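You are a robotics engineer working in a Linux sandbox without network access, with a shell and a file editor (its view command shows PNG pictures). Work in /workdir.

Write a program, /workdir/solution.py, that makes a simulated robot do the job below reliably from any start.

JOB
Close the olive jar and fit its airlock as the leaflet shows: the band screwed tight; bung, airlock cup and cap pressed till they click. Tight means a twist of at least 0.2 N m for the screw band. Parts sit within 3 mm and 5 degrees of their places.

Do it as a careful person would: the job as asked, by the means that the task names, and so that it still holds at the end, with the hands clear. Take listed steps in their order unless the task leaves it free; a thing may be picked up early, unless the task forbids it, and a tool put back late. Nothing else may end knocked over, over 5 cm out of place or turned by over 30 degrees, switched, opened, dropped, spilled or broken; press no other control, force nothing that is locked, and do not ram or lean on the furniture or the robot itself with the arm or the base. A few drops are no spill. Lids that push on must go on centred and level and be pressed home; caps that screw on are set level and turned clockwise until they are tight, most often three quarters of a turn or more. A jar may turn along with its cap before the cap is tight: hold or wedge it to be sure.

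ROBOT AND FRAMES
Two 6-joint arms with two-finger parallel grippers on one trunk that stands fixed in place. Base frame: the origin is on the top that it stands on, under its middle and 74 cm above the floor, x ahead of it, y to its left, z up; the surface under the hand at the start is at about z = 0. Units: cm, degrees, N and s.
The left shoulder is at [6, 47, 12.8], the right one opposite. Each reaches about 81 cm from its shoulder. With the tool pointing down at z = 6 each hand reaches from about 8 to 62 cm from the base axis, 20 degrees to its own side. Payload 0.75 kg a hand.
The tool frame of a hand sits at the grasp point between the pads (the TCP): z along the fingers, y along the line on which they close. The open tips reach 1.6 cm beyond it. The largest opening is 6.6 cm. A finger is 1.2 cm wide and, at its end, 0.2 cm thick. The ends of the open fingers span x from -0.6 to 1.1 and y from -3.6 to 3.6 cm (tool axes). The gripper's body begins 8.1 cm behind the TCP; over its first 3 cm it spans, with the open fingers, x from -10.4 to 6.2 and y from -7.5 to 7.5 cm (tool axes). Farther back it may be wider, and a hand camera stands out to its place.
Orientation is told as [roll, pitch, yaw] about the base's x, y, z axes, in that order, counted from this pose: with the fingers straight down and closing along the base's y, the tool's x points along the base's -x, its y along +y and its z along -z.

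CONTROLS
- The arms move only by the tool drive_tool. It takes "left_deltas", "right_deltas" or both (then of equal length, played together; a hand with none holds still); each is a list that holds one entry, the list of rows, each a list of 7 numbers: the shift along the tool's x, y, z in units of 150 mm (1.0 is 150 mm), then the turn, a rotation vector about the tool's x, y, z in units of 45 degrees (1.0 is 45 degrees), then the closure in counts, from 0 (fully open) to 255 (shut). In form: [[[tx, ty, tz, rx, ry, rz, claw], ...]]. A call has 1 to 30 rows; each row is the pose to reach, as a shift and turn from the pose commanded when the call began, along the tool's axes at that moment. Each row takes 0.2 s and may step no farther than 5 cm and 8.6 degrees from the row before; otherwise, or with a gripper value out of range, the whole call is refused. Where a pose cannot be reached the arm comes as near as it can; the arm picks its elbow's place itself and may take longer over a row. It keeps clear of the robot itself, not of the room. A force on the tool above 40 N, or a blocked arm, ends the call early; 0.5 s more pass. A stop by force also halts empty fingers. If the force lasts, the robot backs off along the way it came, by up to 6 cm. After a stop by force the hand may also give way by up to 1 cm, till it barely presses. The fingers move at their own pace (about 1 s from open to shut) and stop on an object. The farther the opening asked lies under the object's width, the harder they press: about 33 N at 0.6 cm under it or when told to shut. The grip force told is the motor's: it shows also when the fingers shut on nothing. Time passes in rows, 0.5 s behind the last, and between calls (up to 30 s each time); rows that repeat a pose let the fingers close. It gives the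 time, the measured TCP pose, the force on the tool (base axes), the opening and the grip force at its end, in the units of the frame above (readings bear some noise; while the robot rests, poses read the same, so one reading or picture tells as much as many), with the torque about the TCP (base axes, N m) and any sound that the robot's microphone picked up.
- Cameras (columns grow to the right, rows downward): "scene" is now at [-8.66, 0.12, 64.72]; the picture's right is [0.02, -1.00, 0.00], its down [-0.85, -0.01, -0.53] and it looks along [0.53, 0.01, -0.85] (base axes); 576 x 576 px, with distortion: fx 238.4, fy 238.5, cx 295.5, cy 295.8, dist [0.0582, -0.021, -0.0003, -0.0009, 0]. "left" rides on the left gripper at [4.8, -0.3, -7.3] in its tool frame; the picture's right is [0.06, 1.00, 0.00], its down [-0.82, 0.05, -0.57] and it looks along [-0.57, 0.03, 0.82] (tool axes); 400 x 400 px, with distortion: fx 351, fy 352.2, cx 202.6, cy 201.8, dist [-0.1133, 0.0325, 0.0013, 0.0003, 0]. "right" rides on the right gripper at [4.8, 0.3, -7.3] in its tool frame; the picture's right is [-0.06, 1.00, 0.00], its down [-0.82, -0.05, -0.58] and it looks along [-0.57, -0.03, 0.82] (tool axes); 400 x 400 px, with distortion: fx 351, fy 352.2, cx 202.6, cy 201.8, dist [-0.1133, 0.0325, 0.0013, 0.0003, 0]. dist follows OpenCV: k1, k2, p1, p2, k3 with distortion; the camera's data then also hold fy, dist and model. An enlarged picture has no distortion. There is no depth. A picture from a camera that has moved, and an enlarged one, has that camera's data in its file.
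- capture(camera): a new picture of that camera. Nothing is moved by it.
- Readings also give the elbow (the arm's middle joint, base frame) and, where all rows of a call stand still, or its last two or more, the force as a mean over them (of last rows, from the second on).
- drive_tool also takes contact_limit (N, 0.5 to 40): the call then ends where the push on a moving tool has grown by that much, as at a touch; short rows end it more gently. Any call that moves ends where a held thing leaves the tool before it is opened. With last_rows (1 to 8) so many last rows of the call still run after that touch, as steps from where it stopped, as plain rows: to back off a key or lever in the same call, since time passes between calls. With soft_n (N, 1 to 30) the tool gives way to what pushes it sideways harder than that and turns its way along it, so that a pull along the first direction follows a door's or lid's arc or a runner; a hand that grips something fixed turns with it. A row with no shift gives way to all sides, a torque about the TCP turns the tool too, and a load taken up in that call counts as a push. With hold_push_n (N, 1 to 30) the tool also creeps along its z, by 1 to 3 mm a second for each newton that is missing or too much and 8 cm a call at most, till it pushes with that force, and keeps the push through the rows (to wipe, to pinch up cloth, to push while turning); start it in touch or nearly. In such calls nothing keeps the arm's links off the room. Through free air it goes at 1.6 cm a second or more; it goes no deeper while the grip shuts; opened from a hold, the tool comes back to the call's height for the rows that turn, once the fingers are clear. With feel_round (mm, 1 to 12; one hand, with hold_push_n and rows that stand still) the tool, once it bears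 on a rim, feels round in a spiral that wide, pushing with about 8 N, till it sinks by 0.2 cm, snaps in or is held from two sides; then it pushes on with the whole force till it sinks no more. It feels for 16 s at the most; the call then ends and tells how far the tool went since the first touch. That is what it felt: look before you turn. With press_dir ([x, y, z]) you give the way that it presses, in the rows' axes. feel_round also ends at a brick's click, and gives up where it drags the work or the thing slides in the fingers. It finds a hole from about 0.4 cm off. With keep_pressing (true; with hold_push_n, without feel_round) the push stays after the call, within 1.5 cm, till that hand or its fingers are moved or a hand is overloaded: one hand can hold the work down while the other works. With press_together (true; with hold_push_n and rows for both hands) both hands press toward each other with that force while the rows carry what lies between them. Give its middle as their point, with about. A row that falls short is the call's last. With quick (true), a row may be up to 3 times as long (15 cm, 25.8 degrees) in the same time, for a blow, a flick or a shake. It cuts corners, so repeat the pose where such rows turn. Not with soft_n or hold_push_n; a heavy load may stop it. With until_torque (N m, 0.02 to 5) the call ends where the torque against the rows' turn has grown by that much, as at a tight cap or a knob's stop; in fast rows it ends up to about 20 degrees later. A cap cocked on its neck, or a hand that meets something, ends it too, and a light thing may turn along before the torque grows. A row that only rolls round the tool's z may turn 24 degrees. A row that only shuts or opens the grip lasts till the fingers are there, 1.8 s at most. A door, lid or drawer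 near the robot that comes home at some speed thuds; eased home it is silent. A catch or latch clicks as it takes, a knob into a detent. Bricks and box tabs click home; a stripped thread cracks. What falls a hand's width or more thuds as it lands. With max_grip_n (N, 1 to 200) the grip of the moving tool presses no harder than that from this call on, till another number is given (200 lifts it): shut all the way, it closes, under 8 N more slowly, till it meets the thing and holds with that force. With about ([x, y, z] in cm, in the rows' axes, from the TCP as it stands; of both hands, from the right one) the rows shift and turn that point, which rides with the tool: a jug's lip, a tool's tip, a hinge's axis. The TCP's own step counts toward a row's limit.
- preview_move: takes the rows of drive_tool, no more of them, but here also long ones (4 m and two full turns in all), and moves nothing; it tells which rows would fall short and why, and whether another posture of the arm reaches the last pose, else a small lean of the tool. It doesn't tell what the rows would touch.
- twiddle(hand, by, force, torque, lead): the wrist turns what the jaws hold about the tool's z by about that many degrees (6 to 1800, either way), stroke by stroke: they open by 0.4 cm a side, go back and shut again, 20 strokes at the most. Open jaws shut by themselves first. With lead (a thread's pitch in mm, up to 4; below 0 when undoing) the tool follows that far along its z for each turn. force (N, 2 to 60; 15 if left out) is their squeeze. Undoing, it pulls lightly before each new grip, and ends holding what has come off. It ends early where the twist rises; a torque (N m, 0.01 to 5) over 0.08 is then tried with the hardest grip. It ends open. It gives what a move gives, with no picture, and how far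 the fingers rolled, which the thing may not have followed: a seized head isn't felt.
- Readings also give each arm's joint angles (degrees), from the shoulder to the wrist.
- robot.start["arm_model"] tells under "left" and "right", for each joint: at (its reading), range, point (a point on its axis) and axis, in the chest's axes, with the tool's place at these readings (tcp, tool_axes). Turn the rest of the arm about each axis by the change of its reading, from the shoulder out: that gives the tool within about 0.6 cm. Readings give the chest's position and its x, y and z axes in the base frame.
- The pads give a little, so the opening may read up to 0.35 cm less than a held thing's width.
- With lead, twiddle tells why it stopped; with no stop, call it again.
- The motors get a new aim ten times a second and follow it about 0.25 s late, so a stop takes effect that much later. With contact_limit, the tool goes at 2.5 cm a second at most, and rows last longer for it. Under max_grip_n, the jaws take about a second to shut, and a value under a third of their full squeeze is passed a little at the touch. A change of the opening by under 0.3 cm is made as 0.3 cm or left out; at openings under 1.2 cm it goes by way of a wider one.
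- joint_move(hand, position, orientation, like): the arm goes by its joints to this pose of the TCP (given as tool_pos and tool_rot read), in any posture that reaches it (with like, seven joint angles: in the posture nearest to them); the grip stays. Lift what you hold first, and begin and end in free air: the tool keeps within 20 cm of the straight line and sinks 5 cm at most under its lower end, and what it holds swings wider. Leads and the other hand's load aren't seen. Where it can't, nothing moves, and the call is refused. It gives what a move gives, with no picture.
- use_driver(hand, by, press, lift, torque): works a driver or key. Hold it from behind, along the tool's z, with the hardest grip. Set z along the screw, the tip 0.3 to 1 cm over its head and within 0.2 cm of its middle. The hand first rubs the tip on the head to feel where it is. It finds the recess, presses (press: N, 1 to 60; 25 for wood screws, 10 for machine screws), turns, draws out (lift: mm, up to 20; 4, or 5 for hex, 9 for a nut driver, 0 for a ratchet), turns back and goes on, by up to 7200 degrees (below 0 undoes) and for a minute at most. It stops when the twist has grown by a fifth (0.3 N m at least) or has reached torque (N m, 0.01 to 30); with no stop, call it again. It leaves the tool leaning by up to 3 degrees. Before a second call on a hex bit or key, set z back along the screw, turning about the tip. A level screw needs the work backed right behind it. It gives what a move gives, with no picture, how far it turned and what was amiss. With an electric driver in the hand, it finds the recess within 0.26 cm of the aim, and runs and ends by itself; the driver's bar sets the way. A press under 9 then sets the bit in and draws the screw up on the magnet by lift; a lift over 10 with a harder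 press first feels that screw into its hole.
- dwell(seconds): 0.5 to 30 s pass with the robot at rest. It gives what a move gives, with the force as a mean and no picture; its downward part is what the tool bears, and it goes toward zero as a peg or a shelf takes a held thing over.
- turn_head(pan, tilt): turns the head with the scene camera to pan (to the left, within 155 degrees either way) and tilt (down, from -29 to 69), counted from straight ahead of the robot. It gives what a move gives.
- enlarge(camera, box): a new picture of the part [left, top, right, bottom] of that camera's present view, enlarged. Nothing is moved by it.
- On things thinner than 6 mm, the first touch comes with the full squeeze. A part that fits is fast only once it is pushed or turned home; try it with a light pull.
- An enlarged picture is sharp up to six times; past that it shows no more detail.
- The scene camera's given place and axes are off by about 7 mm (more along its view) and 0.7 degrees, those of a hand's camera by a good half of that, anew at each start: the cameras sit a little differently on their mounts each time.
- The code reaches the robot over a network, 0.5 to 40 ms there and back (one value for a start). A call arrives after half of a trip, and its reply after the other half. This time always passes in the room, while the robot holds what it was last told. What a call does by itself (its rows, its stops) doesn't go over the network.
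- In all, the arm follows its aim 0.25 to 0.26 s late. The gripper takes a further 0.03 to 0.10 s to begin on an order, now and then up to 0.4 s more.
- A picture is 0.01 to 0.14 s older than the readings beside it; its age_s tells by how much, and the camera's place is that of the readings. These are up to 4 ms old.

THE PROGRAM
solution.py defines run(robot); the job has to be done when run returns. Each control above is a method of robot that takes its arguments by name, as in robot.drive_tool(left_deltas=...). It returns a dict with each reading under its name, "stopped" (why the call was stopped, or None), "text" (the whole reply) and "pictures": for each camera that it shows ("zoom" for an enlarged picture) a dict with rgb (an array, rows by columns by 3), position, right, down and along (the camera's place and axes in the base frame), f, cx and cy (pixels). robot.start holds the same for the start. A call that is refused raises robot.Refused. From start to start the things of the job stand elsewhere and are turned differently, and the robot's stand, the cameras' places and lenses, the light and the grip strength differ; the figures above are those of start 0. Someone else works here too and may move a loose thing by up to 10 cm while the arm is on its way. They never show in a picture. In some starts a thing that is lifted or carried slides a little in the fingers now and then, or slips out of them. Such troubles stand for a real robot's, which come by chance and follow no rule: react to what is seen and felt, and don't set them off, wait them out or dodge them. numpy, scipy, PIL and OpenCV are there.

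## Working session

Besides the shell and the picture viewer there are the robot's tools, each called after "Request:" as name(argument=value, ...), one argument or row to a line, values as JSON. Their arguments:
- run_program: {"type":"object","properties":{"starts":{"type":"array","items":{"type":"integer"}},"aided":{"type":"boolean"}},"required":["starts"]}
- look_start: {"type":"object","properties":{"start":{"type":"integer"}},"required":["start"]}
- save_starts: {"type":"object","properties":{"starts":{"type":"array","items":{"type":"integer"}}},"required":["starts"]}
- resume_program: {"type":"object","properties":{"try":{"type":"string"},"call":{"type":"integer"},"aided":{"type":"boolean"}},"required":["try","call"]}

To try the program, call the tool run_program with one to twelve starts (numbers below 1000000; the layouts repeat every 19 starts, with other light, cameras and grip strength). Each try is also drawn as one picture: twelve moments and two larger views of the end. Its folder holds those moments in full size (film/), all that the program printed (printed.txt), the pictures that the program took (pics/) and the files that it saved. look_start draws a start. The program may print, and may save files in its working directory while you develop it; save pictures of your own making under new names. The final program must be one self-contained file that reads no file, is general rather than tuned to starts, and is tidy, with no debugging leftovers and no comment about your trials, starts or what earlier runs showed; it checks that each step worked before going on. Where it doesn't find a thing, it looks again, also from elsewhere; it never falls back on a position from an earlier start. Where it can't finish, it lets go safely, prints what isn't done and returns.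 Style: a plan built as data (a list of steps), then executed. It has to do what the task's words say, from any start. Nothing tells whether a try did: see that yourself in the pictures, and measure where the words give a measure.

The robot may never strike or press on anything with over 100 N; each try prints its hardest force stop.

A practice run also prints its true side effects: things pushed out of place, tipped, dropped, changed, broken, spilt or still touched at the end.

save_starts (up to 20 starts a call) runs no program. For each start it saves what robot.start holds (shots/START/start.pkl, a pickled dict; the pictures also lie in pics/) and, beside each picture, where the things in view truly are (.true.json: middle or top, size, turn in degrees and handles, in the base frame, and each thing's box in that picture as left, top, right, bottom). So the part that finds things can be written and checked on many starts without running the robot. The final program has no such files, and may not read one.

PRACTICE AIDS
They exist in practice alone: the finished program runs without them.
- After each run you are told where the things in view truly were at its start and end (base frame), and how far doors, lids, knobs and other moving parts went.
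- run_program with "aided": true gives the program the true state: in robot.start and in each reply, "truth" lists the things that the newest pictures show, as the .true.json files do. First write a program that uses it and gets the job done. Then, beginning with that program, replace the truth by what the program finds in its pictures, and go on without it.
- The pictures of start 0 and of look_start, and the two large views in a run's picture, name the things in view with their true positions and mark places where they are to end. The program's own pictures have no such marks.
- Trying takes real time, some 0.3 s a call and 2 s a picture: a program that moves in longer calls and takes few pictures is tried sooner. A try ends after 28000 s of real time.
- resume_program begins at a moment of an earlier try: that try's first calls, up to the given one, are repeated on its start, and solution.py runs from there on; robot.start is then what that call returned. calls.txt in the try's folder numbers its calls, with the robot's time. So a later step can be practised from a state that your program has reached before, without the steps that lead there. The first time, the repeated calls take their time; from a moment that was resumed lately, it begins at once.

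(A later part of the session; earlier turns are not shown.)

```bash
cd /workdir; wc -l src/*; cat src/a_head.py src/b_parts.py src/c_vision.py
```

```text
   71 src/a_head.py
   48 src/b_parts.py
  413 src/c_vision.py
  124 src/d_chart.py
  316 src/e_arm.py
   96 src/f_room.py
   69 src/g_plan.py
  503 src/h_job.py
 1640 total
"""Close the olive jar and fit its airlock, in the order of the leaflet.

Every part is a surface of revolution.  Its pose is found by fitting the edges of its model to a
picture.  The hand's camera sees the held part and its seat at once, so the errors of the arm's
readings drop out of the alignment.  Units: cm, degrees, N.
"""
from copy import copy
from dataclasses import dataclass, field, replace
from itertools import chain, islice, product

import cv2
import numpy as np
from scipy.ndimage import map_coordinates
from scipy.spatial.transform import Rotation

UP = np.array([0.0, 0.0, 1.0])


# ---------------------------------------------------------------- geometry

def unit(v):
    v = np.asarray(v, float)
    return v / np.maximum(np.linalg.norm(v, axis=-1, keepdims=True), 1e-12)


def turn(vector):
    """Rotation matrix of a rotation vector in degrees."""
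    return Rotation.from_rotvec(np.radians(vector)).as_matrix()


def turn_vector(matrix):
    return np.degrees(Rotation.from_matrix(matrix).as_rotvec())


def angle(a, b):
    return float(np.degrees(np.arctan2(np.linalg.norm(np.cross(a, b)), np.dot(a, b))))


def swing(a, b):
    """Smallest rotation vector that takes direction a to direction b."""
    return unit(np.cross(a, b)) * angle(a, b)


def heading(degrees):
    return np.array([np.cos(np.radians(degrees)), np.sin(np.radians(degrees)), 0.0])


def slanted(slant, azimuth):
    """The direction so many degrees from upright, towards an azimuth."""
    return np.cos(np.radians(slant)) * UP + np.sin(np.radians(slant)) * heading(azimuth)


def bearing(v):
    return float(np.degrees(np.arctan2(v[1], v[0])))


def flat(v):
    return np.asarray(v, float) * (1, 1, 0)


def sideways(v):
    return float(np.hypot(v[0], v[1]))


def spread(points, reach):
    return np.vstack([points + step for step in np.vstack([np.eye(3), -np.eye(3)]) * reach])


def ramp(x, low, high):
    return np.clip((x - low) / (high - low), 0.0, 1.0)

# ---------------------------------------------------------------- the parts

@dataclass(frozen=True)
class Shape:
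    """A part as it looks."""
    profile: tuple              # closed and counter-clockwise, as (radius, height)
    tint: tuple                 # logs against the table: red over green, blue over green, least brightness
    rests: tuple = (0,)         # slants of its axis with which it can rest on a level top, the usual one first
    ovals: tuple = (0.0,)       # shares of its width by which it may give in a grip

    @property
    def radius(self):
        return max(r for r, _ in self.profile)

    @property
    def height(self):
        return max(z for _, z in self.profile)

    def foot_height(self, slant):
        """How high its foot is when it touches a level top at that slant."""
        return max(r * np.sin(np.radians(slant)) - z * np.cos(np.radians(slant)) for r, z in self.profile)


SHAPES = {
    "glass": Shape(((0, 0), (5.3, 0), (5.75, 0.5), (5.75, 11.3), (4.9, 12.9), (2.6, 14.2), (2.6, 16.5), (0, 16.5)),
                   (-0.13, 0.1, -1.6)),
    "jar": Shape(((2.27, 16.49), (2.6, 16.49), (2.6, 16.5), (2.27, 16.5)), (-0.13, 0.33, -0.35)),
    "weight": Shape(((0, 0), (1.95, 0), (2.1, 0.15), (2.1, 0.9), (0.7, 0.9), (0.7, 1.7), (0.9, 1.86), (0.9, 2.5),
                     (0.75, 2.65), (0, 2.65)),
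                    (-0.42, 0.76, -1.6), (0, 127, 180)),
    "seal": Shape(((1.88, 0), (2.08, 0), (2.18, 0.1), (2.18, 0.6), (2.6, 0.6), (2.6, 0.8), (1.88, 0.8)),
                  (0.55, -0.55, -1.6), (0, 180)),
    "lid": Shape(((0.95, 0), (1.7, 0), (1.82, 0.12), (1.82, 0.6), (2.6, 0.6), (2.6, 0.78), (1.29, 0.78), (1.29, 2.2),
                  (1.05, 2.2), (0.95, 2.1)),
                 (-0.13, 0.28, -1.6), (0, 133, 180)),
    "band": Shape(((2.72, 0), (3.0, 0), (3.0, 1.68), (2.88, 1.8), (2.2, 1.8), (2.2, 1.61), (2.72, 1.61)),
                  (0.18, -0.8, -1.6), (0, 90, 180)),
    "bung": Shape(((0.48, 0), (0.8, 0), (0.92, 0.2), (0.92, 1.2), (1.4, 1.2), (1.4, 2.5), (1.3, 2.6), (0.615, 2.6),
                   (0.48, 2.465)),
                  (1.05, 0.0, -1.6), (0, 64, 90, 180), (0.0, 0.07, 0.14, 0.2)),
    "cup": Shape(((0, 0), (0.32, 0), (0.44, 0.12), (0.44, 1.8), (1.72, 1.8), (1.8, 1.88), (1.8, 7.02), (1.67, 7.02),
                  (1.61, 6.96), (1.61, 2.0), (0, 2.0)),
                 (-0.21, 0.35, -1.6), (90, 180)),
    "float": Shape(((0.945, 0), (1.1, 0), (1.1, 3.27), (0.97, 3.4), (0, 3.4), (0, 3.2), (0.945, 3.2)),
                   (0.01, -0.98, -1.6), (0, 90, 180)),
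    "cap": Shape(((1.85, 0), (2.09, 0), (2.09, 1.13), (2.02, 1.2), (0, 1.2), (0, 1.0), (1.85, 1.0)),
                 (-0.98, -0.45, -1.6), (0, 90, 180)),
}

# ---------------------------------------------------------------- vision

class View:
    """A picture with its camera; white is the table's log colour as this camera sees it."""

    def __init__(self, picture, white=(0.18, -0.38, 5.4)):
        self.rgb = np.asarray(picture["rgb"])
        self.eye = np.array(picture["position"], float)
        u, _, v = np.linalg.svd(np.column_stack([picture[k] for k in ("right", "down", "along")]))
        self.axes = u @ v
        self.focal = np.array([picture["f"], picture.get("fy", picture["f"])], float)
        self.centre = np.array([picture["cx"], picture["cy"]], float)
        self.lens = np.array(picture.get("dist", np.zeros(5)), float)
        self.size = np.array(self.rgb.shape[1::-1])
        self.white = np.array(white)
        self.fingers = []

    def project(self, points):
        local = (np.asarray(points, float) - self.eye) @ self.axes
        xy = local[..., :2] / np.maximum(local[..., 2:], 0.1)
        x, y = xy[..., 0], xy[..., 1]
        k1, k2, p1, p2, _ = self.lens
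        r2 = np.minimum(x * x + y * y, 3.0)
        gain = 1 + k1 * r2 + k2 * r2 * r2
        bent = np.stack([x * gain + 2 * p1 * x * y + p2 * (r2 + 2 * x * x),
                         y * gain + 2 * p2 * x * y + p1 * (r2 + 2 * y * y)], -1)
        return bent * self.focal + self.centre

    def rays(self, pixels):
        xy = (np.asarray(pixels, float).reshape(-1, 1, 2) - self.centre) / self.focal
        xy = cv2.undistortPoints(xy, np.eye(3), self.lens).reshape(-1, 2)
        return unit(np.column_stack([xy, np.ones(len(xy))]) @ self.axes.T)

    def on_level(self, pixels, height):
        rays = self.rays(pixels)
        return self.eye + rays * ((height - self.eye[2]) / np.minimum(rays[:, 2:], -1e-3))

    def scale(self, point):
        """Pixels to the cm at a point."""
        return self.focal[0] / max((point - self.eye) @ self.axes[:, 2], 0.1)

    def inside(self, pixels, margin=0.0):
        return np.all((pixels >= margin) & (pixels <= self.size - 1 - margin), axis=-1)

    def around(self, points):
        """The piece of the view that holds the points."""
        pixels = np.clip(self.project(points), 0, self.size - 1).astype(int)
        low, high = np.maximum(pixels.min(0) - 8, 0), pixels.max(0) + 8
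        piece = copy(self)
        piece.rgb, piece.centre = self.rgb[low[1]:high[1], low[0]:high[0]], self.centre - low
        piece.size = np.array(piece.rgb.shape[1::-1])
        piece.fingers = [(*plane, outline - np.float32(low)) for *plane, outline in self.fingers]
        return piece

    def logs(self, blur):
        return np.log(cv2.GaussianBlur(self.rgb.astype(np.float32), (0, 0), blur) + 6.0)

    def likeness(self, logs, tint):
        """How much each pixel looks like a tint (None: like the black fingers), from 0 to 1."""
        if tint is None:
            return 1.0 - ramp(logs.max(-1), 4.45, 5.0)
        chroma = logs[..., ::2] - logs[..., 1:2] - self.white[:2]
        strength, way = np.hypot(*tint[:2]), unit(tint[:2])
        along, across = chroma @ way / strength, chroma @ (way[1], -way[0])
        width = 0.06 + 0.2 * strength * np.maximum(along, 1.0)
        return (ramp(along, 0.25, 0.6) * (1 - ramp(along, 2.0, 2.6)) * np.exp(-(across / width) ** 4 / 2)
                * ramp(logs.max(-1) - self.white[2], tint[2] - 0.4, tint[2]))

    def behind_fingers(self, points):
        hidden = np.zeros(len(points), bool)
        for normal, offset, outline in self.fingers:
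            pixels = self.project(points)
            covered = [cv2.pointPolygonTest(outline, (float(u), float(v)), True) > -4 for u, v in pixels]
            hidden |= np.array(covered, bool) & (points @ normal > offset)
        return hidden


@dataclass
class Edges:
    """Samples along a model's visible edges; side tells on which side of the picture's normal a tint lies."""
    points: np.ndarray
    tangents: np.ndarray
    tints: list
    side: np.ndarray

    def keep(self, mask):
        return Edges(self.points[mask], self.tangents[mask], self.tints, self.side[:, mask])

    def in_picture(self, view):
        pixels = view.project(self.points)
        along = unit(view.project(self.points + 0.01 * self.tangents) - pixels)
        return pixels, np.column_stack([along[:, 1], -along[:, 0]])


@dataclass
class Body:
    """Parts stacked on one axis, as (name, height of its foot), and where they stand."""
    parts: tuple
    pos: np.ndarray
    axis: np.ndarray = field(default_factory=UP.copy)
    support: float = 0.0
    squash: np.ndarray = field(default_factory=np.eye(3).copy)

    def at(self, height):
        return self.pos + height * self.axis

    @property
    def span(self):
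        heights = [z + foot for name, foot in self.parts for _, z in SHAPES[name].profile]
        return min(heights), max(heights)

    @property
    def middle(self):
        return self.at(np.mean(self.span))

    @property
    def radius(self):
        return max(SHAPES[name].radius for name, _ in self.parts)

    @property
    def slant(self):
        return angle(UP, self.axis)

    @property
    def name(self):
        return self.parts[-1][0]

    @property
    def upset(self):
        """Whether it lies otherwise than usual."""
        return abs(self.slant - SHAPES[self.parts[0][0]].rests[0]) > 20.0

    @property
    def loose(self):
        """Whether it is down on the table rather than on the jar."""
        return self.pos[2] < 8.0

    def frame(self):
        return turn(swing(UP, self.axis)) if self.axis[2] > -0.999 else np.diag([1.0, -1.0, -1.0])

    def moved(self, shift=0.0, rotation=np.eye(3), about=None):
        about = self.middle if about is None else about
        return replace(self, pos=about + rotation @ (self.pos - about) + shift, axis=rotation @ self.axis,
                       squash=rotation @ self.squash @ rotation.T)

    def moved_to(self, spot):
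        return self.moved(flat(spot - self.middle))

    def hull(self):
        ring = np.array([heading(a) for a in range(0, 360, 30)]) @ self.frame().T * self.radius
        return np.vstack([ring + self.at(z) for z in self.span])

    def faces(self):
        """Rows of r, z, dr, dz and the part's number, one for each cone or ring of the surface."""
        rows = []
        for number, (name, foot) in enumerate(self.parts):
            corners = np.array(SHAPES[name].profile, float) + (0, foot)
            steps = np.roll(corners, -1, 0) - corners
            rows += [(*c, *s, number) for c, s in zip(corners, steps) if c[0] + abs(s[0]) > 0]
        return np.array(rows)

    def cast(self, eye, rays):
        """Distance to the first hit of each ray, and the number of the part hit (-1: none)."""
        inverse = np.linalg.inv(self.squash @ self.frame())
        o, d = inverse @ (eye - self.pos), rays @ inverse.T
        r, z, dr, dz, number = self.faces().T
        dx, dy, dh = d[:, :1], d[:, 1:2], d[:, 2:]
        level = np.abs(dz) < 1e-6
        slope = dr / np.where(level, 1.0, dz)
        r0, r1 = r + slope * (o[2] - z), slope * dh
        a, b, c = dx * dx + dy * dy - r1 * r1, o[0] * dx + o[1] * dy - r0 * r1, o[0] ** 2 + o[1] ** 2 - r0 * r0
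        with np.errstate(all="ignore"):
            root = np.sqrt(b * b - a * c)
            t = np.where(level, (z - o[2]) / dh, np.array([(-b - root) / a, (-b + root) / a]))
            share = np.where(level, (np.hypot(o[0] + t * dx, o[1] + t * dy) - r) / dr, (o[2] + t * dh - z) / dz)
            t = np.where((share >= 0) & (share <= 1) & (t > 0), t, np.inf).min(0)
        nearest = t.min(1)
        return nearest, np.where(np.isfinite(nearest), number[t.argmin(1)], -1)

    def edges(self, view, others=(), margin=3):
        """Creases and contours that the view shows."""
        frame, scale = self.squash @ self.frame(), view.scale(self.middle)
        eye = np.linalg.solve(frame, view.eye - self.pos)
        pitch = max(0.05 * self.radius, 1.5 / scale)
        points, tangents = [], []
        faces = self.faces()
        for r, z, dr, dz, _ in faces:
            if r > 0:
                a = np.linspace(0, 2 * np.pi, int(2 * np.pi * r / pitch) + 6, endpoint=False)
                points.append(np.column_stack([r * np.cos(a), r * np.sin(a), np.full(len(a), z)]))
                tangents.append(np.column_stack([-np.sin(a), np.cos(a), 0 * a]))
            cosine = (r + dr / dz * (eye[2] - z)) / max(np.hypot(*eye[:2]), 1e-6) if abs(dz) > 1e-6 else 2.0
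            count = int(np.hypot(dr, dz) / pitch)
            if abs(cosine) < 1 and count:
                share = (np.arange(count)[:, None] + 0.5) / count
                for sign in (1, -1):
                    out = heading(bearing(eye) + sign * np.degrees(np.arccos(cosine)))
                    points.append((r + share * dr) * out + (z + share * dz) * UP)
                    tangents.append(np.tile(unit(dr * out + dz * UP), (count, 1)))
        points, tangents = np.vstack(points) @ frame.T + self.pos, np.vstack(tangents) @ frame.T
        distance = np.linalg.norm(points - view.eye, axis=1)
        across = unit(np.cross(tangents, points - view.eye)) * 0.004
        seen = np.maximum(*(self.cast(view.eye, unit(points + s * across - view.eye))[0] for s in (1, -1)))
        keep = (seen > distance - 0.05) & view.inside(view.project(points), margin)
        points, tangents, across, distance = points[keep], tangents[keep], across[keep] * 15, distance[keep]
        keep = ~view.behind_fingers(points)
        for other in others:
            for s in (1, -1):
                keep &= other.cast(view.eye, unit(points + s * across - view.eye))[0] > distance
        edges = Edges(points[keep], tangents[keep], [SHAPES[name].tint for name, _ in self.parts],
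                      np.zeros((len(self.parts), keep.sum())))
        if keep.any():
            pixels, normals = edges.in_picture(view)
            for s in (1, -1):
                hit = self.cast(view.eye, view.rays(pixels + s * normals * 0.05 * scale))[1]
                edges.side += s * (hit == np.arange(len(self.parts))[:, None])
        return edges


@dataclass
class Fingers:
    """The outline of the two open finger ends, as a model to be fitted like a body."""
    pos: np.ndarray
    axes: np.ndarray
    opening: float
    support: float = 0.0
    radius: float = 1.5

    @property
    def middle(self):
        return self.pos + FINGER_TIP * self.axes[:, 2]

    def moved(self, shift=0.0, rotation=np.eye(3)):
        return replace(self, pos=self.middle + rotation @ (self.pos - self.middle) + shift, axes=rotation @ self.axes)

    def corner(self, side, x, outer, back):
        """A point on a finger's long edge, so far back from the tip."""
        y = self.opening / 2 + outer * (0.2 + 0.27 * back)
        return self.pos + self.axes @ (x * (0.5 + 0.21 * back), side * y, FINGER_TIP - back)

    def edges(self, view, others=(), margin=3):
        points, tangents = [], []
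        for side in (1, -1):
            outline = [self.corner(side, *c) for c in ((1, 1, 2), (1, 1, 0), (1, 0, 0), (-1, 0, 0), (-1, 0, 2.5))]
            for a, b in zip(outline, outline[1:]):
                count = int(np.linalg.norm(b - a) / 0.06)
                points.append(a + (b - a) * (np.arange(count)[:, None] + 0.5) / count)
                tangents.append(np.tile(side * unit(b - a), (count, 1)))
        edges = Edges(np.vstack(points), np.vstack(tangents), [None], np.ones((1, sum(map(len, points)))))
        return edges.keep(view.inside(view.project(edges.points), margin))

    def shadows(self, view):
        """For each finger: the half space behind its inner face, and its outline in the view."""
        result = []
        for side in (1, -1):
            corners = [self.corner(side, x, outer, back) for x in (1, -1) for outer in (0, 1) for back in (0, 5)]
            normal = side * self.axes[:, 1]
            outline = cv2.convexHull(view.project(np.array(corners)).astype(np.float32))
            result.append((normal, self.pos @ normal + self.opening / 2 - 0.1, outline))
        return result


FINGER_TIP = 1.6


def search(view, model, reach, rise, others=()):
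    """Slide the model by up to reach, and about rise in height, to where tints and edges agree best."""
    scale = view.scale(model.middle)
    edges = model.edges(view, margin=-reach * scale)
    if len(edges.points) < 10:
        return model
    shrink = min(1.0, 22.0 / (scale * min(model.radius, 2.0)))
    logs = cv2.resize(view.logs(0.5 / shrink), None, fx=shrink, fy=shrink, interpolation=cv2.INTER_LINEAR)
    free = np.ones(logs.shape[:2], np.uint8)
    for other in others:
        rays = view.rays((np.argwhere(free < 2)[:, ::-1] + 0.5) / shrink - 0.5)
        free &= (other.cast(view.eye, rays)[1] < 0).reshape(free.shape)
    free = cv2.erode(free, np.ones((5, 5), np.uint8), borderValue=0)
    span = int(reach * scale * shrink) + 2
    pad = 2 * span + 2

    def window(image, pixel):
        u, v = np.clip(np.round(pixel).astype(int) + pad - span, 0, np.array(image.shape[::-1]) - 2 * span - 1)
        return image[v:v + 2 * span + 1, u:u + 2 * span + 1]

    gx, gy = (cv2.Sobel(logs, cv2.CV_32F, *order, scale=1.0) for order in ((1, 0), (0, 1)))
    slopes = [np.pad(free * (np.tanh(np.linalg.norm(gx * np.cos(a) + gy * np.sin(a), axis=2))
                             - 0.7 * np.tanh(np.linalg.norm(gy * np.cos(a) - gx * np.sin(a), axis=2))), pad)
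              for a in np.arange(8) * np.pi / 8]
    tints = [np.pad(view.likeness(logs, tint), pad) for tint in edges.tints]
    free = np.pad(free, pad)
    ray = model.middle - view.eye
    down, right = np.mgrid[-span:span + 1, -span:span + 1] / (scale * shrink)
    depth = np.hypot(rise, 0.7 * reach)
    best, found = -np.inf, model
    count = int(depth / np.linalg.norm(ray) / 0.03) + 1
    for farther in np.linspace(-depth, depth, 2 * count + 1):
        pixels, normals = replace(edges, points=edges.points + farther * unit(ray)).in_picture(view)
        pixels = (pixels + 0.5) * shrink - 0.5
        way = np.round(np.arctan2(normals[:, 1], normals[:, 0]) / np.pi * 8).astype(int) % 8
        score, seen = np.zeros((2, *down.shape))
        for i, pixel in enumerate(pixels):
            score += 0.6 * window(slopes[way[i]], pixel)
            seen += window(free, pixel)
            for tint, side in zip(tints, edges.side[:, i]):
                if side:
                    step = 1.5 * side * normals[i]
                    score += (window(tint, pixel + step) - window(tint, pixel - step)) * window(free, pixel)
        higher = right * view.axes[2, 0] + down * view.axes[2, 1] + farther * unit(ray)[2]
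        score /= 0.75 * seen + 0.25 * len(pixels)
        score -= 0.04 * ((right ** 2 + down ** 2) / reach ** 2 + (farther / depth) ** 2 + (higher / rise) ** 2)
        v, u = np.unravel_index(score.argmax(), score.shape)
        if score[v, u] > best:
            best = score[v, u]
            pixel = view.project(model.middle) + np.array([u - span, v - span]) / shrink
            found = model.moved(view.eye + view.rays(pixel)[0] * (np.linalg.norm(ray) + farther) - model.middle)
    return found


def nearest_edges(view, logs, edges, width):
    """For each sample: the offset along its normal to the best edge, and how far to trust it."""
    pixels, normals = edges.in_picture(view)
    steps = np.arange(-2 * width - 2.5, 2 * width + 2.6, 0.5)
    grid = pixels[:, None] + steps[:, None] * normals[:, None]
    strip = np.stack([map_coordinates(logs[..., c], (grid[..., 1], grid[..., 0]), order=1, mode="nearest")
                      for c in range(3)], -1)
    contrast = np.linalg.norm(strip[:, 4:] - strip[:, :-4], axis=2)
    slope = np.linalg.norm(np.exp(strip[:, 4:]) - np.exp(strip[:, :-4]), axis=2)
    strength = contrast / (contrast + 0.15)
    for tint, side in zip(edges.tints, edges.side):
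        like = view.likeness(strip, tint)
        like = np.pad(like, ((0, 0), (4, 4)), mode="edge")
        strength += 0.7 * np.maximum(side[:, None] * (like[:, 12:] - like[:, :-12]), 0) * ramp(contrast, 0.03, 0.1)
    peak = np.zeros_like(slope, bool)
    peak[:, 1:-1] = (slope[:, 1:-1] >= slope[:, :-2]) & (slope[:, 1:-1] > slope[:, 2:])
    steps = steps[2:-2]
    merit = peak * strength * np.exp(-0.5 * (steps / width) ** 2)
    rows, best = np.arange(len(pixels)), np.clip(merit.argmax(1), 1, len(steps) - 2)
    before, here, after = (slope[rows, best + k] for k in (-1, 0, 1))
    offset = steps[best] + np.clip(0.25 * (before - after) / np.minimum(before - 2 * here + after, -1e-9), -0.5, 0.5)
    return offset, np.minimum(strength[rows, best], 1.0) * peak[rows, best] * ramp(contrast[rows, best], 0.03, 0.08)


def refine(view, model, lean, others=(), within=1.0):
    """Fit the model to the picture's edges: its place within about so many cm, its axis within about lean degrees."""
    fine = np.clip(view.scale(model.middle) / 45.0, 0.7, 1.6)
    coarse = max(view.scale(model.middle) * min(model.radius, 2.0) / 14.0, 1.5 * fine)
    prior = np.diag(np.r_[np.ones(3) * within, [lean] * 3] ** -2.0)
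    total, logs = np.zeros(6), view.logs(0.8 * fine)
    for width in np.r_[np.geomspace(coarse, 1.2 * fine, 7), [1.2 * fine] * 2]:
        edges = model.edges(view, others)
        if len(edges.points) < 10:
            return replace(model, support=0.0)
        offset, trust = nearest_edges(view, logs, edges, width)
        pixels, normals = edges.in_picture(view)
        pull = np.column_stack([((view.project(edges.points + 0.01 * e) - pixels) * normals).sum(1) / 0.01
                                for e in np.eye(3)])
        jacobian = np.column_stack([pull, np.radians(np.cross(edges.points - model.middle, pull))])
        step = np.zeros(6)
        for _ in range(5):
            weight = trust / (1 + ((offset - jacobian @ step) / (0.6 * width)) ** 2) / (2 * fine) ** 2
            step = np.linalg.solve(jacobian.T * weight @ jacobian + prior, jacobian.T * weight @ offset - prior @ total)
        total += step
        model = model.moved(step[:3], turn(step[3:]))
    outline = np.abs(edges.side).max(0) > 0
    hits = ramp(trust, 0.2, 0.6) * (np.abs(offset) < 1.5 * fine)
    whole = np.abs(model.edges(view, margin=-1000).side).max(0).sum()
    return replace(model, support=float(hits[outline].sum() / max(outline.sum(), 0.25 * whole, 1)))


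def fit(view, model, reach, rise, lean, others=()):
    guesses = (model, search(view, model, reach, rise, others))
    return max((refine(view, guess, lean, others, min(reach / 2, 1.0)) for guess in guesses), key=lambda m: m.support)


def best_fit(view, guesses, reach, lean, others=()):
    """The first guess's fit if it is a good one, else the best of them all."""
    best = fit(view, guesses[0], reach, 0.7 * reach, 3.0, others)
    most = best.support + 0.08
    for guess in guesses:
        if most > 0.88:
            break
        body = fit(view, guess, 1.5, 1.0, lean, others)
        if body.support > most and fill(view, body, others) > 0.5:
            best, most = body, body.support
    return best


def fill(view, body, others=()):
    """How much of the top part's visible face has its tint."""
    corners = np.clip(view.project(body.hull()), 0, view.size - 1)
    pixels = np.stack(np.meshgrid(*np.linspace(corners.min(0), corners.max(0), 40).T), -1).reshape(-1, 2)
    rays = view.rays(pixels)
    distance, number = body.cast(view.eye, rays)
    seen = number == len(body.parts) - 1
    for other in others:
        seen &= other.cast(view.eye, rays)[0] > distance
    seen[seen] = ~view.behind_fingers(view.eye + rays[seen] * distance[seen, None])
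    u, v = np.round(pixels[seen]).astype(int).T
    return float(view.likeness(view.logs(1.5)[v, u], SHAPES[body.name].tint).sum() / max(seen.sum(), 10))


def table_white(view):
    """Log colour of the wooden top, which fills most of the bright part of the view."""
    logs = view.logs(1.5)[::4, ::4].reshape(-1, 3)
    grid = np.stack(np.meshgrid(*(np.arange(0, n, 4) for n in view.size)), -1).reshape(-1, 2)
    spots = view.on_level(grid, 0.0)
    top = (spots[:, 0] > 0) & (spots[:, 0] < 55) & (np.abs(spots[:, 1]) < 50) & (logs[:, 0] > 4.6)
    colour = np.column_stack([logs[:, ::2] - logs[:, 1:2], logs[:, 0]])
    top &= colour[:, 1] < -0.2
    return np.median(colour[top], axis=0) if top.sum() > 200 else view.white
```

```bash
cd /workdir; cat src/d_chart.py src/e_arm.py
```

```text
# ---------------------------------------------------------------- finding things on the table

CELL = 0.25
TABLE = np.stack(np.meshgrid(np.arange(-14, 68, CELL), np.arange(-66, 66, CELL), 0.0, indexing="ij"), -1)[:, :, 0]
LEAFLET_WIDTH, LEAFLET_DEPTH, LEAFLET_HEIGHT = 42.0, 19.5, 27.0


def reshaped(mask, operation, radius):
    kernel = cv2.getStructuringElement(cv2.MORPH_ELLIPSE, (2 * int(radius / CELL) + 1,) * 2)
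    return cv2.morphologyEx(mask.astype(np.uint8), operation, kernel) > 0


def patches(mask, least, most=np.inf):
    """The connected patches of a mask whose area lies in that range, the largest first."""
    labels = cv2.connectedComponents(mask.astype(np.uint8))[1]
    areas = np.bincount(labels.ravel()) * CELL ** 2
    return [labels == k for k in np.argsort(-areas) if k and least < areas[k] < most]


class Chart:
    """The table top as one view shows it; bulk is what is neither wood nor small enough to be a part."""

    def __init__(self, view):
        self.view = view
        pixels = view.project(TABLE).astype(np.float32)
        self.seen = view.inside(pixels, 2) & ((TABLE - view.eye) @ view.axes[:, 2] > 5.0)
        self.logs = cv2.remap(view.logs(1.0), pixels, None, cv2.INTER_LINEAR)
        self.red, self.blue = np.moveaxis(self.logs[..., ::2] - self.logs[..., 1:2] - view.white[:2], -1, 0)
        self.light = self.logs[..., 0] - view.white[2]
        wood = self.seen & (np.abs(self.red) < 0.16) & (np.abs(self.blue) < 0.18) & (self.light > -0.5)
        self.wood = np.any(patches(reshaped(wood, cv2.MORPH_OPEN, 0.5), 60.0) + [np.zeros_like(wood)], axis=0)
        self.bulk = reshaped(~self.wood, cv2.MORPH_OPEN, 4.0)

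    def lifted(self, point, height):
        """Where the view's ray to a point has that height."""
        eye = self.view.eye
        return eye + (point - eye) * (height - eye[2]) / (point[2] - eye[2])

    def resting(self, name, slant, azimuth, point):
        """The part resting on the table with its middle in the direction of a point."""
        body = Body(((name, 0.0),), SHAPES[name].foot_height(slant) * UP, slanted(slant, azimuth))
        return body.moved(self.lifted(point, body.middle[2]) - body.middle)

    def identify(self, name, patch):
        """The attitude and place in which the part explains a patch best; its support tells how well."""
        point, near = TABLE[patch].mean(0), reshaped(patch, cv2.MORPH_DILATE, 3.0) & self.seen
        view = self.view.around(spread(self.lifted(point, 1.5)[None], 7.5))

        def overlap(body):
            covered = body.cast(view.eye, unit(TABLE[near] - view.eye))[1] >= 0
            return (covered & patch[near]).sum() / (covered | patch[near]).sum()

        found = []
        for slant in SHAPES[name].rests:
            lying = bool(slant % 180)
            guesses = [self.resting(name, slant, azimuth, point) for azimuth in range(0, 360, 30 if lying else 360)]
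            for guess in sorted(guesses, key=overlap)[-4:]:
                if overlap(guess) > 0.3:
                    body = fit(view, guess, 1.2, 1.0, 10.0 if lying else 1.0)
                    merit = (body.support + overlap(body)) / 2 - 0.06 * guess.upset
                    found.append(replace(self.resting(name, slant, bearing(body.axis), body.middle), support=merit))
            if any(body.support > 0.85 for body in found):
                break
        return max(found, key=lambda body: body.support, default=None)

    def parts(self, names, jar, top):
        """All that may be one of the named parts, leaving out the jar's neck and what is on it up to a height."""
        free = ~self.bulk
        for height in np.linspace(14.5, top, 10):
            middle = self.lifted(jar.at(height), 0.0)
            free &= np.linalg.norm(TABLE - middle, axis=2) > 2.6 * self.view.eye[2] / (self.view.eye[2] - height)
        found = []
        for name in names:
            like = (self.view.likeness(self.logs, SHAPES[name].tint) > 0.5) & free
            found += [self.identify(name, patch) for patch in patches(reshaped(like, cv2.MORPH_CLOSE, 0.5), 3.0, 60.0)[:3]]
        return [body for body in found if body and body.support > 0.68]

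    def jars(self, known):
        """All that may be the jar: the outline of its glass round a patch of dark olives or a known place."""
        olives = self.seen & (self.light < -0.55) & (np.abs(self.blue) < 0.25) & (np.abs(self.red + 0.13) < 0.17)
        olives = reshaped(reshaped(olives, cv2.MORPH_CLOSE, 1.0), cv2.MORPH_OPEN, 3.0)
        places = [flat(self.lifted(TABLE[patch].mean(0), 9.0)) for patch in patches(olives, 50.0, 400.0)
                  if self.seen[reshaped(patch, cv2.MORPH_DILATE, 2.0)].all() and np.median(self.red[patch]) < -0.05]
        found = []
        for place in places + known:
            guess = Body((("glass", 0.0),), place)
            if self.view.inside(self.view.project(guess.hull())).mean() > 0.9:
                glass = fit(self.view.around(spread(guess.hull(), 5.0)), guess, 3.5, 1.5, 0.1)
                found.append(Body((("jar", 0.0),), flat(self.lifted(glass.at(16.5), 16.5)), support=glass.support))
        return [jar for jar in found if jar.support > 0.55]

    def holder(self):
        """The wooden block, told by its dark hole, as a column."""
        for patch in patches(self.seen & (self.light < -0.6), 0.3, 3.0):
            ring = reshaped(patch, cv2.MORPH_DILATE, 1.75) & ~reshaped(patch, cv2.MORPH_DILATE, 0.75)
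            if self.wood[ring].mean() > 0.85 and np.median(self.red[ring]) > 0.03:
                return [(*self.lifted(TABLE[patch].mean(0), 2.2)[:2], 4.6, 2.2)]
        return []

    def leaflet(self):
        """The tent of white card behind its front edge, as columns."""
        paper = self.bulk & self.seen & (self.blue > 0.12) & (self.light > -0.35)
        for patch in patches(reshaped(reshaped(paper, cv2.MORPH_CLOSE, 2.0), cv2.MORPH_OPEN, 3.0), 100.0)[:1]:
            hull = cv2.approxPolyDP(cv2.convexHull(np.float32(TABLE[patch][:, :2])), 1.0, True)[:, 0]
            corners = np.column_stack([hull, np.zeros(len(hull))])
            sides = np.roll(corners, -1, 0) - corners
            front = np.argmax((np.cross(UP, sides) * unit(flat(corners - self.view.eye))).sum(1))
            middle, along = corners[front] + sides[front] / 2, unit(sides[front])
            half = max(LEAFLET_WIDTH - np.linalg.norm(sides[front]) / 2 - 3.0, LEAFLET_WIDTH / 2)
            return [(*(middle + a * along + share * LEAFLET_DEPTH * np.cross(UP, along))[:2], 1.5,
                     LEAFLET_HEIGHT * min(1.15 - abs(2 * share - 1), 1.0))
                    for a in np.linspace(-half, half, 20) for share in np.linspace(0.05, 0.95, 7)]
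        return []


def sorted_out(candidates):
    """The best candidate for each part, no two of them in one place."""
    things = {}
    for body in sorted(candidates, key=lambda body: -body.support):
        if all(np.linalg.norm(body.middle - other.middle) > 2.5 for other in things.values()):
            things.setdefault(body.name, body)
    return things

# ---------------------------------------------------------------- the arms

TOOL_DOWN = np.diag([-1.0, 1.0, -1.0])
UPPER_ARM, FOREARM, HAND_LENGTH, WRIST_REACH = np.array([6.0, 0.0, 30.0]), 30.0, 20.0, 60.3
JOINT_LOW = np.array([-173.0, -102.0, 20.0, -173.0, 5.0, -173.0])
JOINT_HIGH = np.array([173.0, 68.0, 172.0, 173.0, 124.0, 173.0])
JOINT_SLACK = np.array([1.1, 2.8, 1.7, 1.5, 1.5, 1.5])
JOINT_STIFFNESS = np.array([43.0, 265.0, 227.0, 10.0, 37.0, 10.0])
SHOULDER, ELBOW = 1, 2
FULL_OPENING = 6.6


class Trouble(Exception):
    """Something did not go as it should."""


def confirmed(body, least=0.5):
    if body.support < least:
        raise Trouble(f"the {body.name} is not where it was expected")
    return body


def tool_axes(azimuth, tilt):
    """Fingers down, leaning by tilt towards the azimuth; they close across it, the camera trails."""
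    return turn((0, 0, azimuth)) @ turn((0, -tilt, 0)) @ TOOL_DOWN


def frame_round(pixels, size, least):
    """A square box inside the picture that holds the pixels."""
    low, high = np.clip(pixels.min(0), 0, size), np.clip(pixels.max(0), 0, size)
    side = int(np.clip((high - low).max(), least, size.min()))
    corner = np.clip((low + high - side) / 2, 0, size - side).astype(int)
    return [int(v) for v in (*corner, *(corner + side))]


class Arm:
    """Kinematics of one arm; lean is how the tool truly stands against its reading, in the arm's plane."""

    def __init__(self, side, shoulder):
        self.side, self.shoulder = side, np.array(shoulder, float)
        self.sense = -1.0 if side == "left" else 1.0
        self.lean = np.zeros(3)

    def plane(self, pos):
        return turn((0, 0, bearing(pos - self.shoulder)))

    def lean_at(self, pos):
        return turn(self.plane(pos) @ self.lean)

    def chain(self, q):
        """Elbow, wrist, TCP, tool axes and the six joint axes."""
        waist = turn((0, 0, self.sense * q[0]))
        elbow = self.shoulder + waist @ turn((0, q[1], 0)) @ UPPER_ARM
        forearm = waist @ turn((0, q[1] + q[2], 0)) @ turn((0, 0, self.sense * q[3]))
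        wrist = elbow + FOREARM * forearm[:, 2]
        axes = forearm @ turn((0, q[4], 0)) @ turn((0, 0, self.sense * q[5]))
        hinges = [self.sense * UP, waist[:, 1], waist[:, 1], self.sense * forearm[:, 2], forearm[:, 1],
                  self.sense * axes[:, 2]]
        tcp = wrist + HAND_LENGTH * axes[:, 2]
        return elbow, wrist, tcp, self.lean_at(tcp) @ axes, np.array(hinges)

    def forward(self, q):
        return self.chain(q)[2:4]

    def jacobian(self, q):
        """Shift (cm) and turn (degrees) of the TCP for a degree of each joint."""
        elbow, wrist, tcp, _, hinges = self.chain(q)
        pivots = np.array([self.shoulder, self.shoulder, elbow, wrist, wrist, wrist])
        return np.column_stack([np.radians(np.cross(hinges, tcp - pivots)), hinges]).T

    def inverse(self, pos, axes, spare=0.0):
        """Joint angles with the elbow up, or None unless the pose is in reach with so many cm to spare."""
        axes = self.lean_at(pos).T @ axes
        reach = pos - HAND_LENGTH * axes[:, 2] - self.shoulder
        upper, distance = np.linalg.norm(UPPER_ARM), np.linalg.norm(reach)
        if not 5.0 < distance < WRIST_REACH - spare:
            return None
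        crook = angle(UP, UPPER_ARM)
        bend = np.degrees(np.arccos((distance ** 2 - upper ** 2 - FOREARM ** 2) / (2 * upper * FOREARM)))
        lift = np.degrees(np.arccos((distance ** 2 + upper ** 2 - FOREARM ** 2) / (2 * upper * distance)))
        q = [self.sense * bearing(reach), angle(UP, reach) - lift - crook, bend + crook]
        rest = (turn((0, 0, bearing(reach))) @ turn((0, q[1] + q[2], 0))).T @ axes
        q += [self.sense * bearing(rest[:, 2]), angle(UP, rest[:, 2]), self.sense * bearing(rest[2] * (-1, 1, 0))]
        q = np.array(q)
        return q if np.all((q >= JOINT_LOW + 3 * spare) & (q <= JOINT_HIGH - 3 * spare)) else None

    def glide(self, pose, point, step, count, resting):
        """Poses that shift and turn a point of the tool by equal steps, as well as may be with some joints at rest.

        The big joints have so much friction that they would not follow small changes anyway."""
        q, poses = self.inverse(*pose), []
        if q is None:
            raise Trouble(f"the {self.side} arm is at the end of its reach")
        lever, moving = (point - pose[0]) @ pose[1], np.delete(np.arange(6), resting)
        for _ in range(4 * count):
            axes, jacobian = self.forward(q)[1], self.jacobian(q)
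            jacobian[:3] += np.radians(np.cross(jacobian[3:].T, axes @ lever).T)
            weight = np.diag([1.0, 1.0, 1.0 if len(moving) > 4 else 0.0, 0.0, 0.0, 0.0])
            weight[3:, 3:] = 0.1 * (np.eye(3) - 0.95 * np.outer(axes[:, 1], axes[:, 1]))
            q[moving] += np.linalg.lstsq(weight @ jacobian[:, moving], weight @ step / 4, rcond=1e-4)[0]
            poses.append(self.forward(q))
        return poses[3::4]

    def reaching(self, point, axes, at=(0.0, 0.0, 0.0)):
        """A pose that has the point at that place of the tool's frame, tilted as little as the arm needs."""
        for tilt in sorted(range(-30, 64, 3), key=abs):
            tilted = turn(-tilt * self.plane(point)[:, 1]) @ axes
            if self.inverse(point - tilted @ at, tilted, 2.0) is not None:
                return point - tilted @ at, tilted
        return point - axes @ at, axes


def line(start, goal, step):
    """Poses along the straight way between two poses."""
    shift, rotation = goal[0] - start[0], turn_vector(goal[1] @ start[1].T)
    count = int(max(np.linalg.norm(shift) / step, np.linalg.norm(rotation) / min(7.0, 5 * step))) + 1
    return [(start[0] + shift * k / count, turn(rotation * k / count) @ start[1]) for k in range(1, count + 1)]


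class Hand(Arm):
    """One arm with its gripper and camera; load is what it holds, in the tool's frame."""

    def __init__(self, link, side):
        start = link.robot.start
        super().__init__(side, np.add(start["arm_model"][side]["point"][1], start["chest position"]))
        self.link, self.claw, self.load = link, 0.0, None
        self.strain = np.zeros(6)
        self.camera = View(start["pictures"][side])
        self.camera.eye = (self.camera.eye - self.pos) @ self.axes
        self.camera.axes = self.axes.T @ self.camera.axes
        self.mount, self.calibrated = np.zeros(3), False
        rest = flat(self.shoulder) + (22.0, 4.0 * self.sense, 32.0)
        self.home = rest, tool_axes(bearing(rest - self.shoulder), 0.0)

    def reading(self, name):
        return self.link.state[f"{self.side}_{name}"]

    @property
    def pos(self):
        return np.array(self.reading("tool_pos"), float)

    @property
    def read_axes(self):
        return Rotation.from_euler("xyz", self.reading("tool_rot"), degrees=True).as_matrix() @ TOOL_DOWN

    @property
    def axes(self):
        return self.lean_at(self.pos) @ self.read_axes

    @property
    def pose(self):
        return self.pos, self.axes

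    @property
    def joints(self):
        return np.delete(np.array(self.reading("joint angles"), float), 2)

    @property
    def opening(self):
        return float(self.reading("grip_width"))

    @property
    def parked(self):
        return np.linalg.norm(self.pos - self.home[0]) < 4.0

    @property
    def held(self):
        return self.load and self.load.moved(self.pos, self.axes, np.zeros(3))

    @held.setter
    def held(self, body):
        self.load = body and body.moved(-self.pos, self.axes.T, self.pos)

    # -- moving

    def play(self, poses, **options):
        """Run through poses, told against the present reading; gives the last reply."""
        poses = [(self.pos, self.read_axes)] + [(pos, self.lean_at(pos).T @ axes) for pos, axes in poses]
        for first in range(0, len(poses) - 1, 30):
            pos, axes = poses[first]
            rows = [[*(axes.T @ (p - pos) / 15.0), *(turn_vector(axes.T @ a) / 45.0), self.claw]
                    for p, a in poses[first + 1:first + 31]]
            reply = self.link.call("drive_tool", **{self.side + "_deltas": [np.array(rows).tolist()]}, **options)
            if reply["stopped"]:
                self.strain[:] = 0.0
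                if "left the tool" in reply["stopped"]:
                    self.load = None
                    raise Trouble(f"the {self.side} hand has lost what it held")
                if not {"contact_limit", "until_torque"} & set(options):
                    raise Trouble(f"the {self.side} arm {reply['stopped']}")
                break
        return reply

    def shift(self, shift, step=1.5, **options):
        return self.play(line(self.pose, (self.pos + shift, self.axes), step), **options)

    def stroke(self, pos, axes):
        """Come down on a pose with every joint sliding the same way each time, so that friction repeats."""
        q = self.inverse(pos, axes)
        jacobian = self.jacobian(self.joints if q is None else q)
        way = np.where(np.linalg.lstsq(jacobian, np.r_[-UP, 0, 0, 0], rcond=1e-3)[0] < -0.5, -1.0, 1.0)
        way[SHOULDER] = 1.0
        way[3] = -1.0 if jacobian[:3, 0] @ jacobian[:3, 3] > 0 else 1.0
        back = -jacobian @ (way * JOINT_SLACK)
        high = (pos + flat(back[:3]) + max(back[2], 2.0) * UP, turn(back[3:]) @ axes)
        self.play(line(self.pose, high, 2.5) + [high] + line(high, (pos, axes), 0.8))

    def settle(self, pos, axes, within):
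        """Stroke until the reading is that near to the pose, sideways."""
        for _ in range(6):
            self.stroke(pos, axes)
            if sideways(pos - self.pos) < within and abs(pos[2] - self.pos[2]) < 0.5:
                break
            within *= 1.15

    def bear_down(self, depth, force=0.0):
        """Go straight down, then wind up the soft joints just so that they push straight down with a force."""
        down, count = np.r_[-UP, 0, 0, 0], int(abs(depth) / 0.35) + 1
        rising = np.linalg.lstsq(self.jacobian(self.joints), down, rcond=1e-3)[0][SHOULDER] < 0
        point = self.held.middle if self.load else self.fingers().middle
        way = self.glide(self.pose, point, down * depth / count, count, [SHOULDER] if rising else [])
        q = self.inverse(*way[-1])
        q = self.joints if q is None else q
        torque = np.degrees(self.jacobian(q)[2]) / 100.0 * -force
        aim = q + np.degrees(torque / JOINT_STIFFNESS)
        self.play(way + line(way[-1], self.forward(aim), 0.5))
        self.strain += aim - self.joints

    def twist(self, point, degrees, torque):
        """Turn clockwise about a point, up to a torque; gives how far it went."""
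        before = bearing(self.axes[:, 1])
        way = self.glide(self.pose, point, np.r_[0, 0, 0, -UP * degrees / 30], 30, [SHOULDER, ELBOW])
        stopped = self.play(way, until_torque=torque)["stopped"]
        return (before - bearing(self.axes[:, 1]) + 90.0) % 360.0 - 90.0, bool(stopped)

    def ease(self):
        """Take back what the command has gone beyond the touch."""
        pos, axes = self.forward(self.joints - self.strain)
        self.strain[:] = 0.0
        self.play(line(self.pose, (pos + 0.3 * UP, axes), 0.8))

    def grip(self, opening, force=200.0):
        self.claw = float(np.clip(255.0 * (1 - opening / FULL_OPENING), 0, 255))
        self.play([self.pose] * 2, max_grip_n=force)

    def let_go(self, by):
        self.load = None
        self.grip(min(self.opening + by, FULL_OPENING))

    # -- looking

    def fingers(self):
        return Fingers(self.pos, self.axes, self.opening)

    def view(self, points=None):
        """A picture from the hand, enlarged round the given points."""
        box = None
        if points is not None:
            box = frame_round(self.camera.project((points - self.pos) @ self.axes - self.mount), self.camera.size, 100)
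        view = View(self.link.picture(self.side, box), self.camera.white)
        lean = self.lean_at(self.pos)
        view.eye = self.pos + lean @ (view.eye - self.pos) + self.axes @ self.mount
        view.axes = lean @ view.axes
        view.fingers = self.fingers().shadows(view)
        return view

    def calibrate(self):
        """Learn the camera's colour cast from the table, and its true place from the open fingers."""
        view = self.view()
        self.camera.white = view.white = table_white(view)
        found = fit(view, self.fingers(), 1.8, 2.5, 0.5)
        if found.support > 0.6:
            self.mount -= (found.pos - self.pos) @ self.axes
        self.calibrated = True

    def refit_load(self, view, others=()):
        """Measure anew how the part sits in the fingers, in which it may have given way, slid or swung."""
        pads, hinge = self.pos + (FINGER_TIP - 0.4) * self.axes[:, 2], self.axes[:, 1]
        ovals, bulge = SHAPES[self.load.name].ovals, np.cross(hinge, self.held.axis)
        if len(ovals) > 1:
            give = 0.55 * np.outer(bulge, bulge) - np.outer(hinge, hinge)
            shapes = [replace(self.held, squash=np.eye(3) + oval * give) for oval in ovals]
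            self.held = max(shapes, key=lambda body: fit(view, body, 0.7, 0.5, 3.0, others).support)
        guesses = [self.held.moved(0.0, turn(swung * hinge), pads) for swung in (0, 13, -13, 26, -26, 40, -40)]
        self.held = confirmed(best_fit(view, guesses, 0.7, 8.0, others), 0.55)
        return self.held

    def level(self, body):
        """Learn the tool's lean from a body that is known to rest as usual; gives the body set right."""
        correction = swing(body.axis, slanted(SHAPES[body.parts[0][0]].rests[0], bearing(body.axis)))
        self.lean += correction @ self.plane(self.pos)
        return body.moved(0.0, turn(correction), self.pos)


class Link:
    """The robot, with its latest readings."""

    def __init__(self, robot):
        self.robot, self.state, self.clicks = robot, dict(robot.start), 0
        self.hands = [Hand(self, side) for side in ("left", "right")]

    def call(self, name, **arguments):
        try:
            reply = getattr(self.robot, name)(**arguments)
        except self.robot.Refused as refusal:
            raise Trouble(f"the robot refused: {refusal}") from refusal
        self.state.update(reply)
        self.clicks += any(text.startswith("heard") and "snap" in text for text in reply["text"].splitlines())
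        return reply

    def picture(self, camera, box=None):
        if box is None:
            return self.call("capture", camera=camera)["pictures"][camera]
        return self.call("enlarge", camera=camera, box=box)["pictures"]["zoom"]
```

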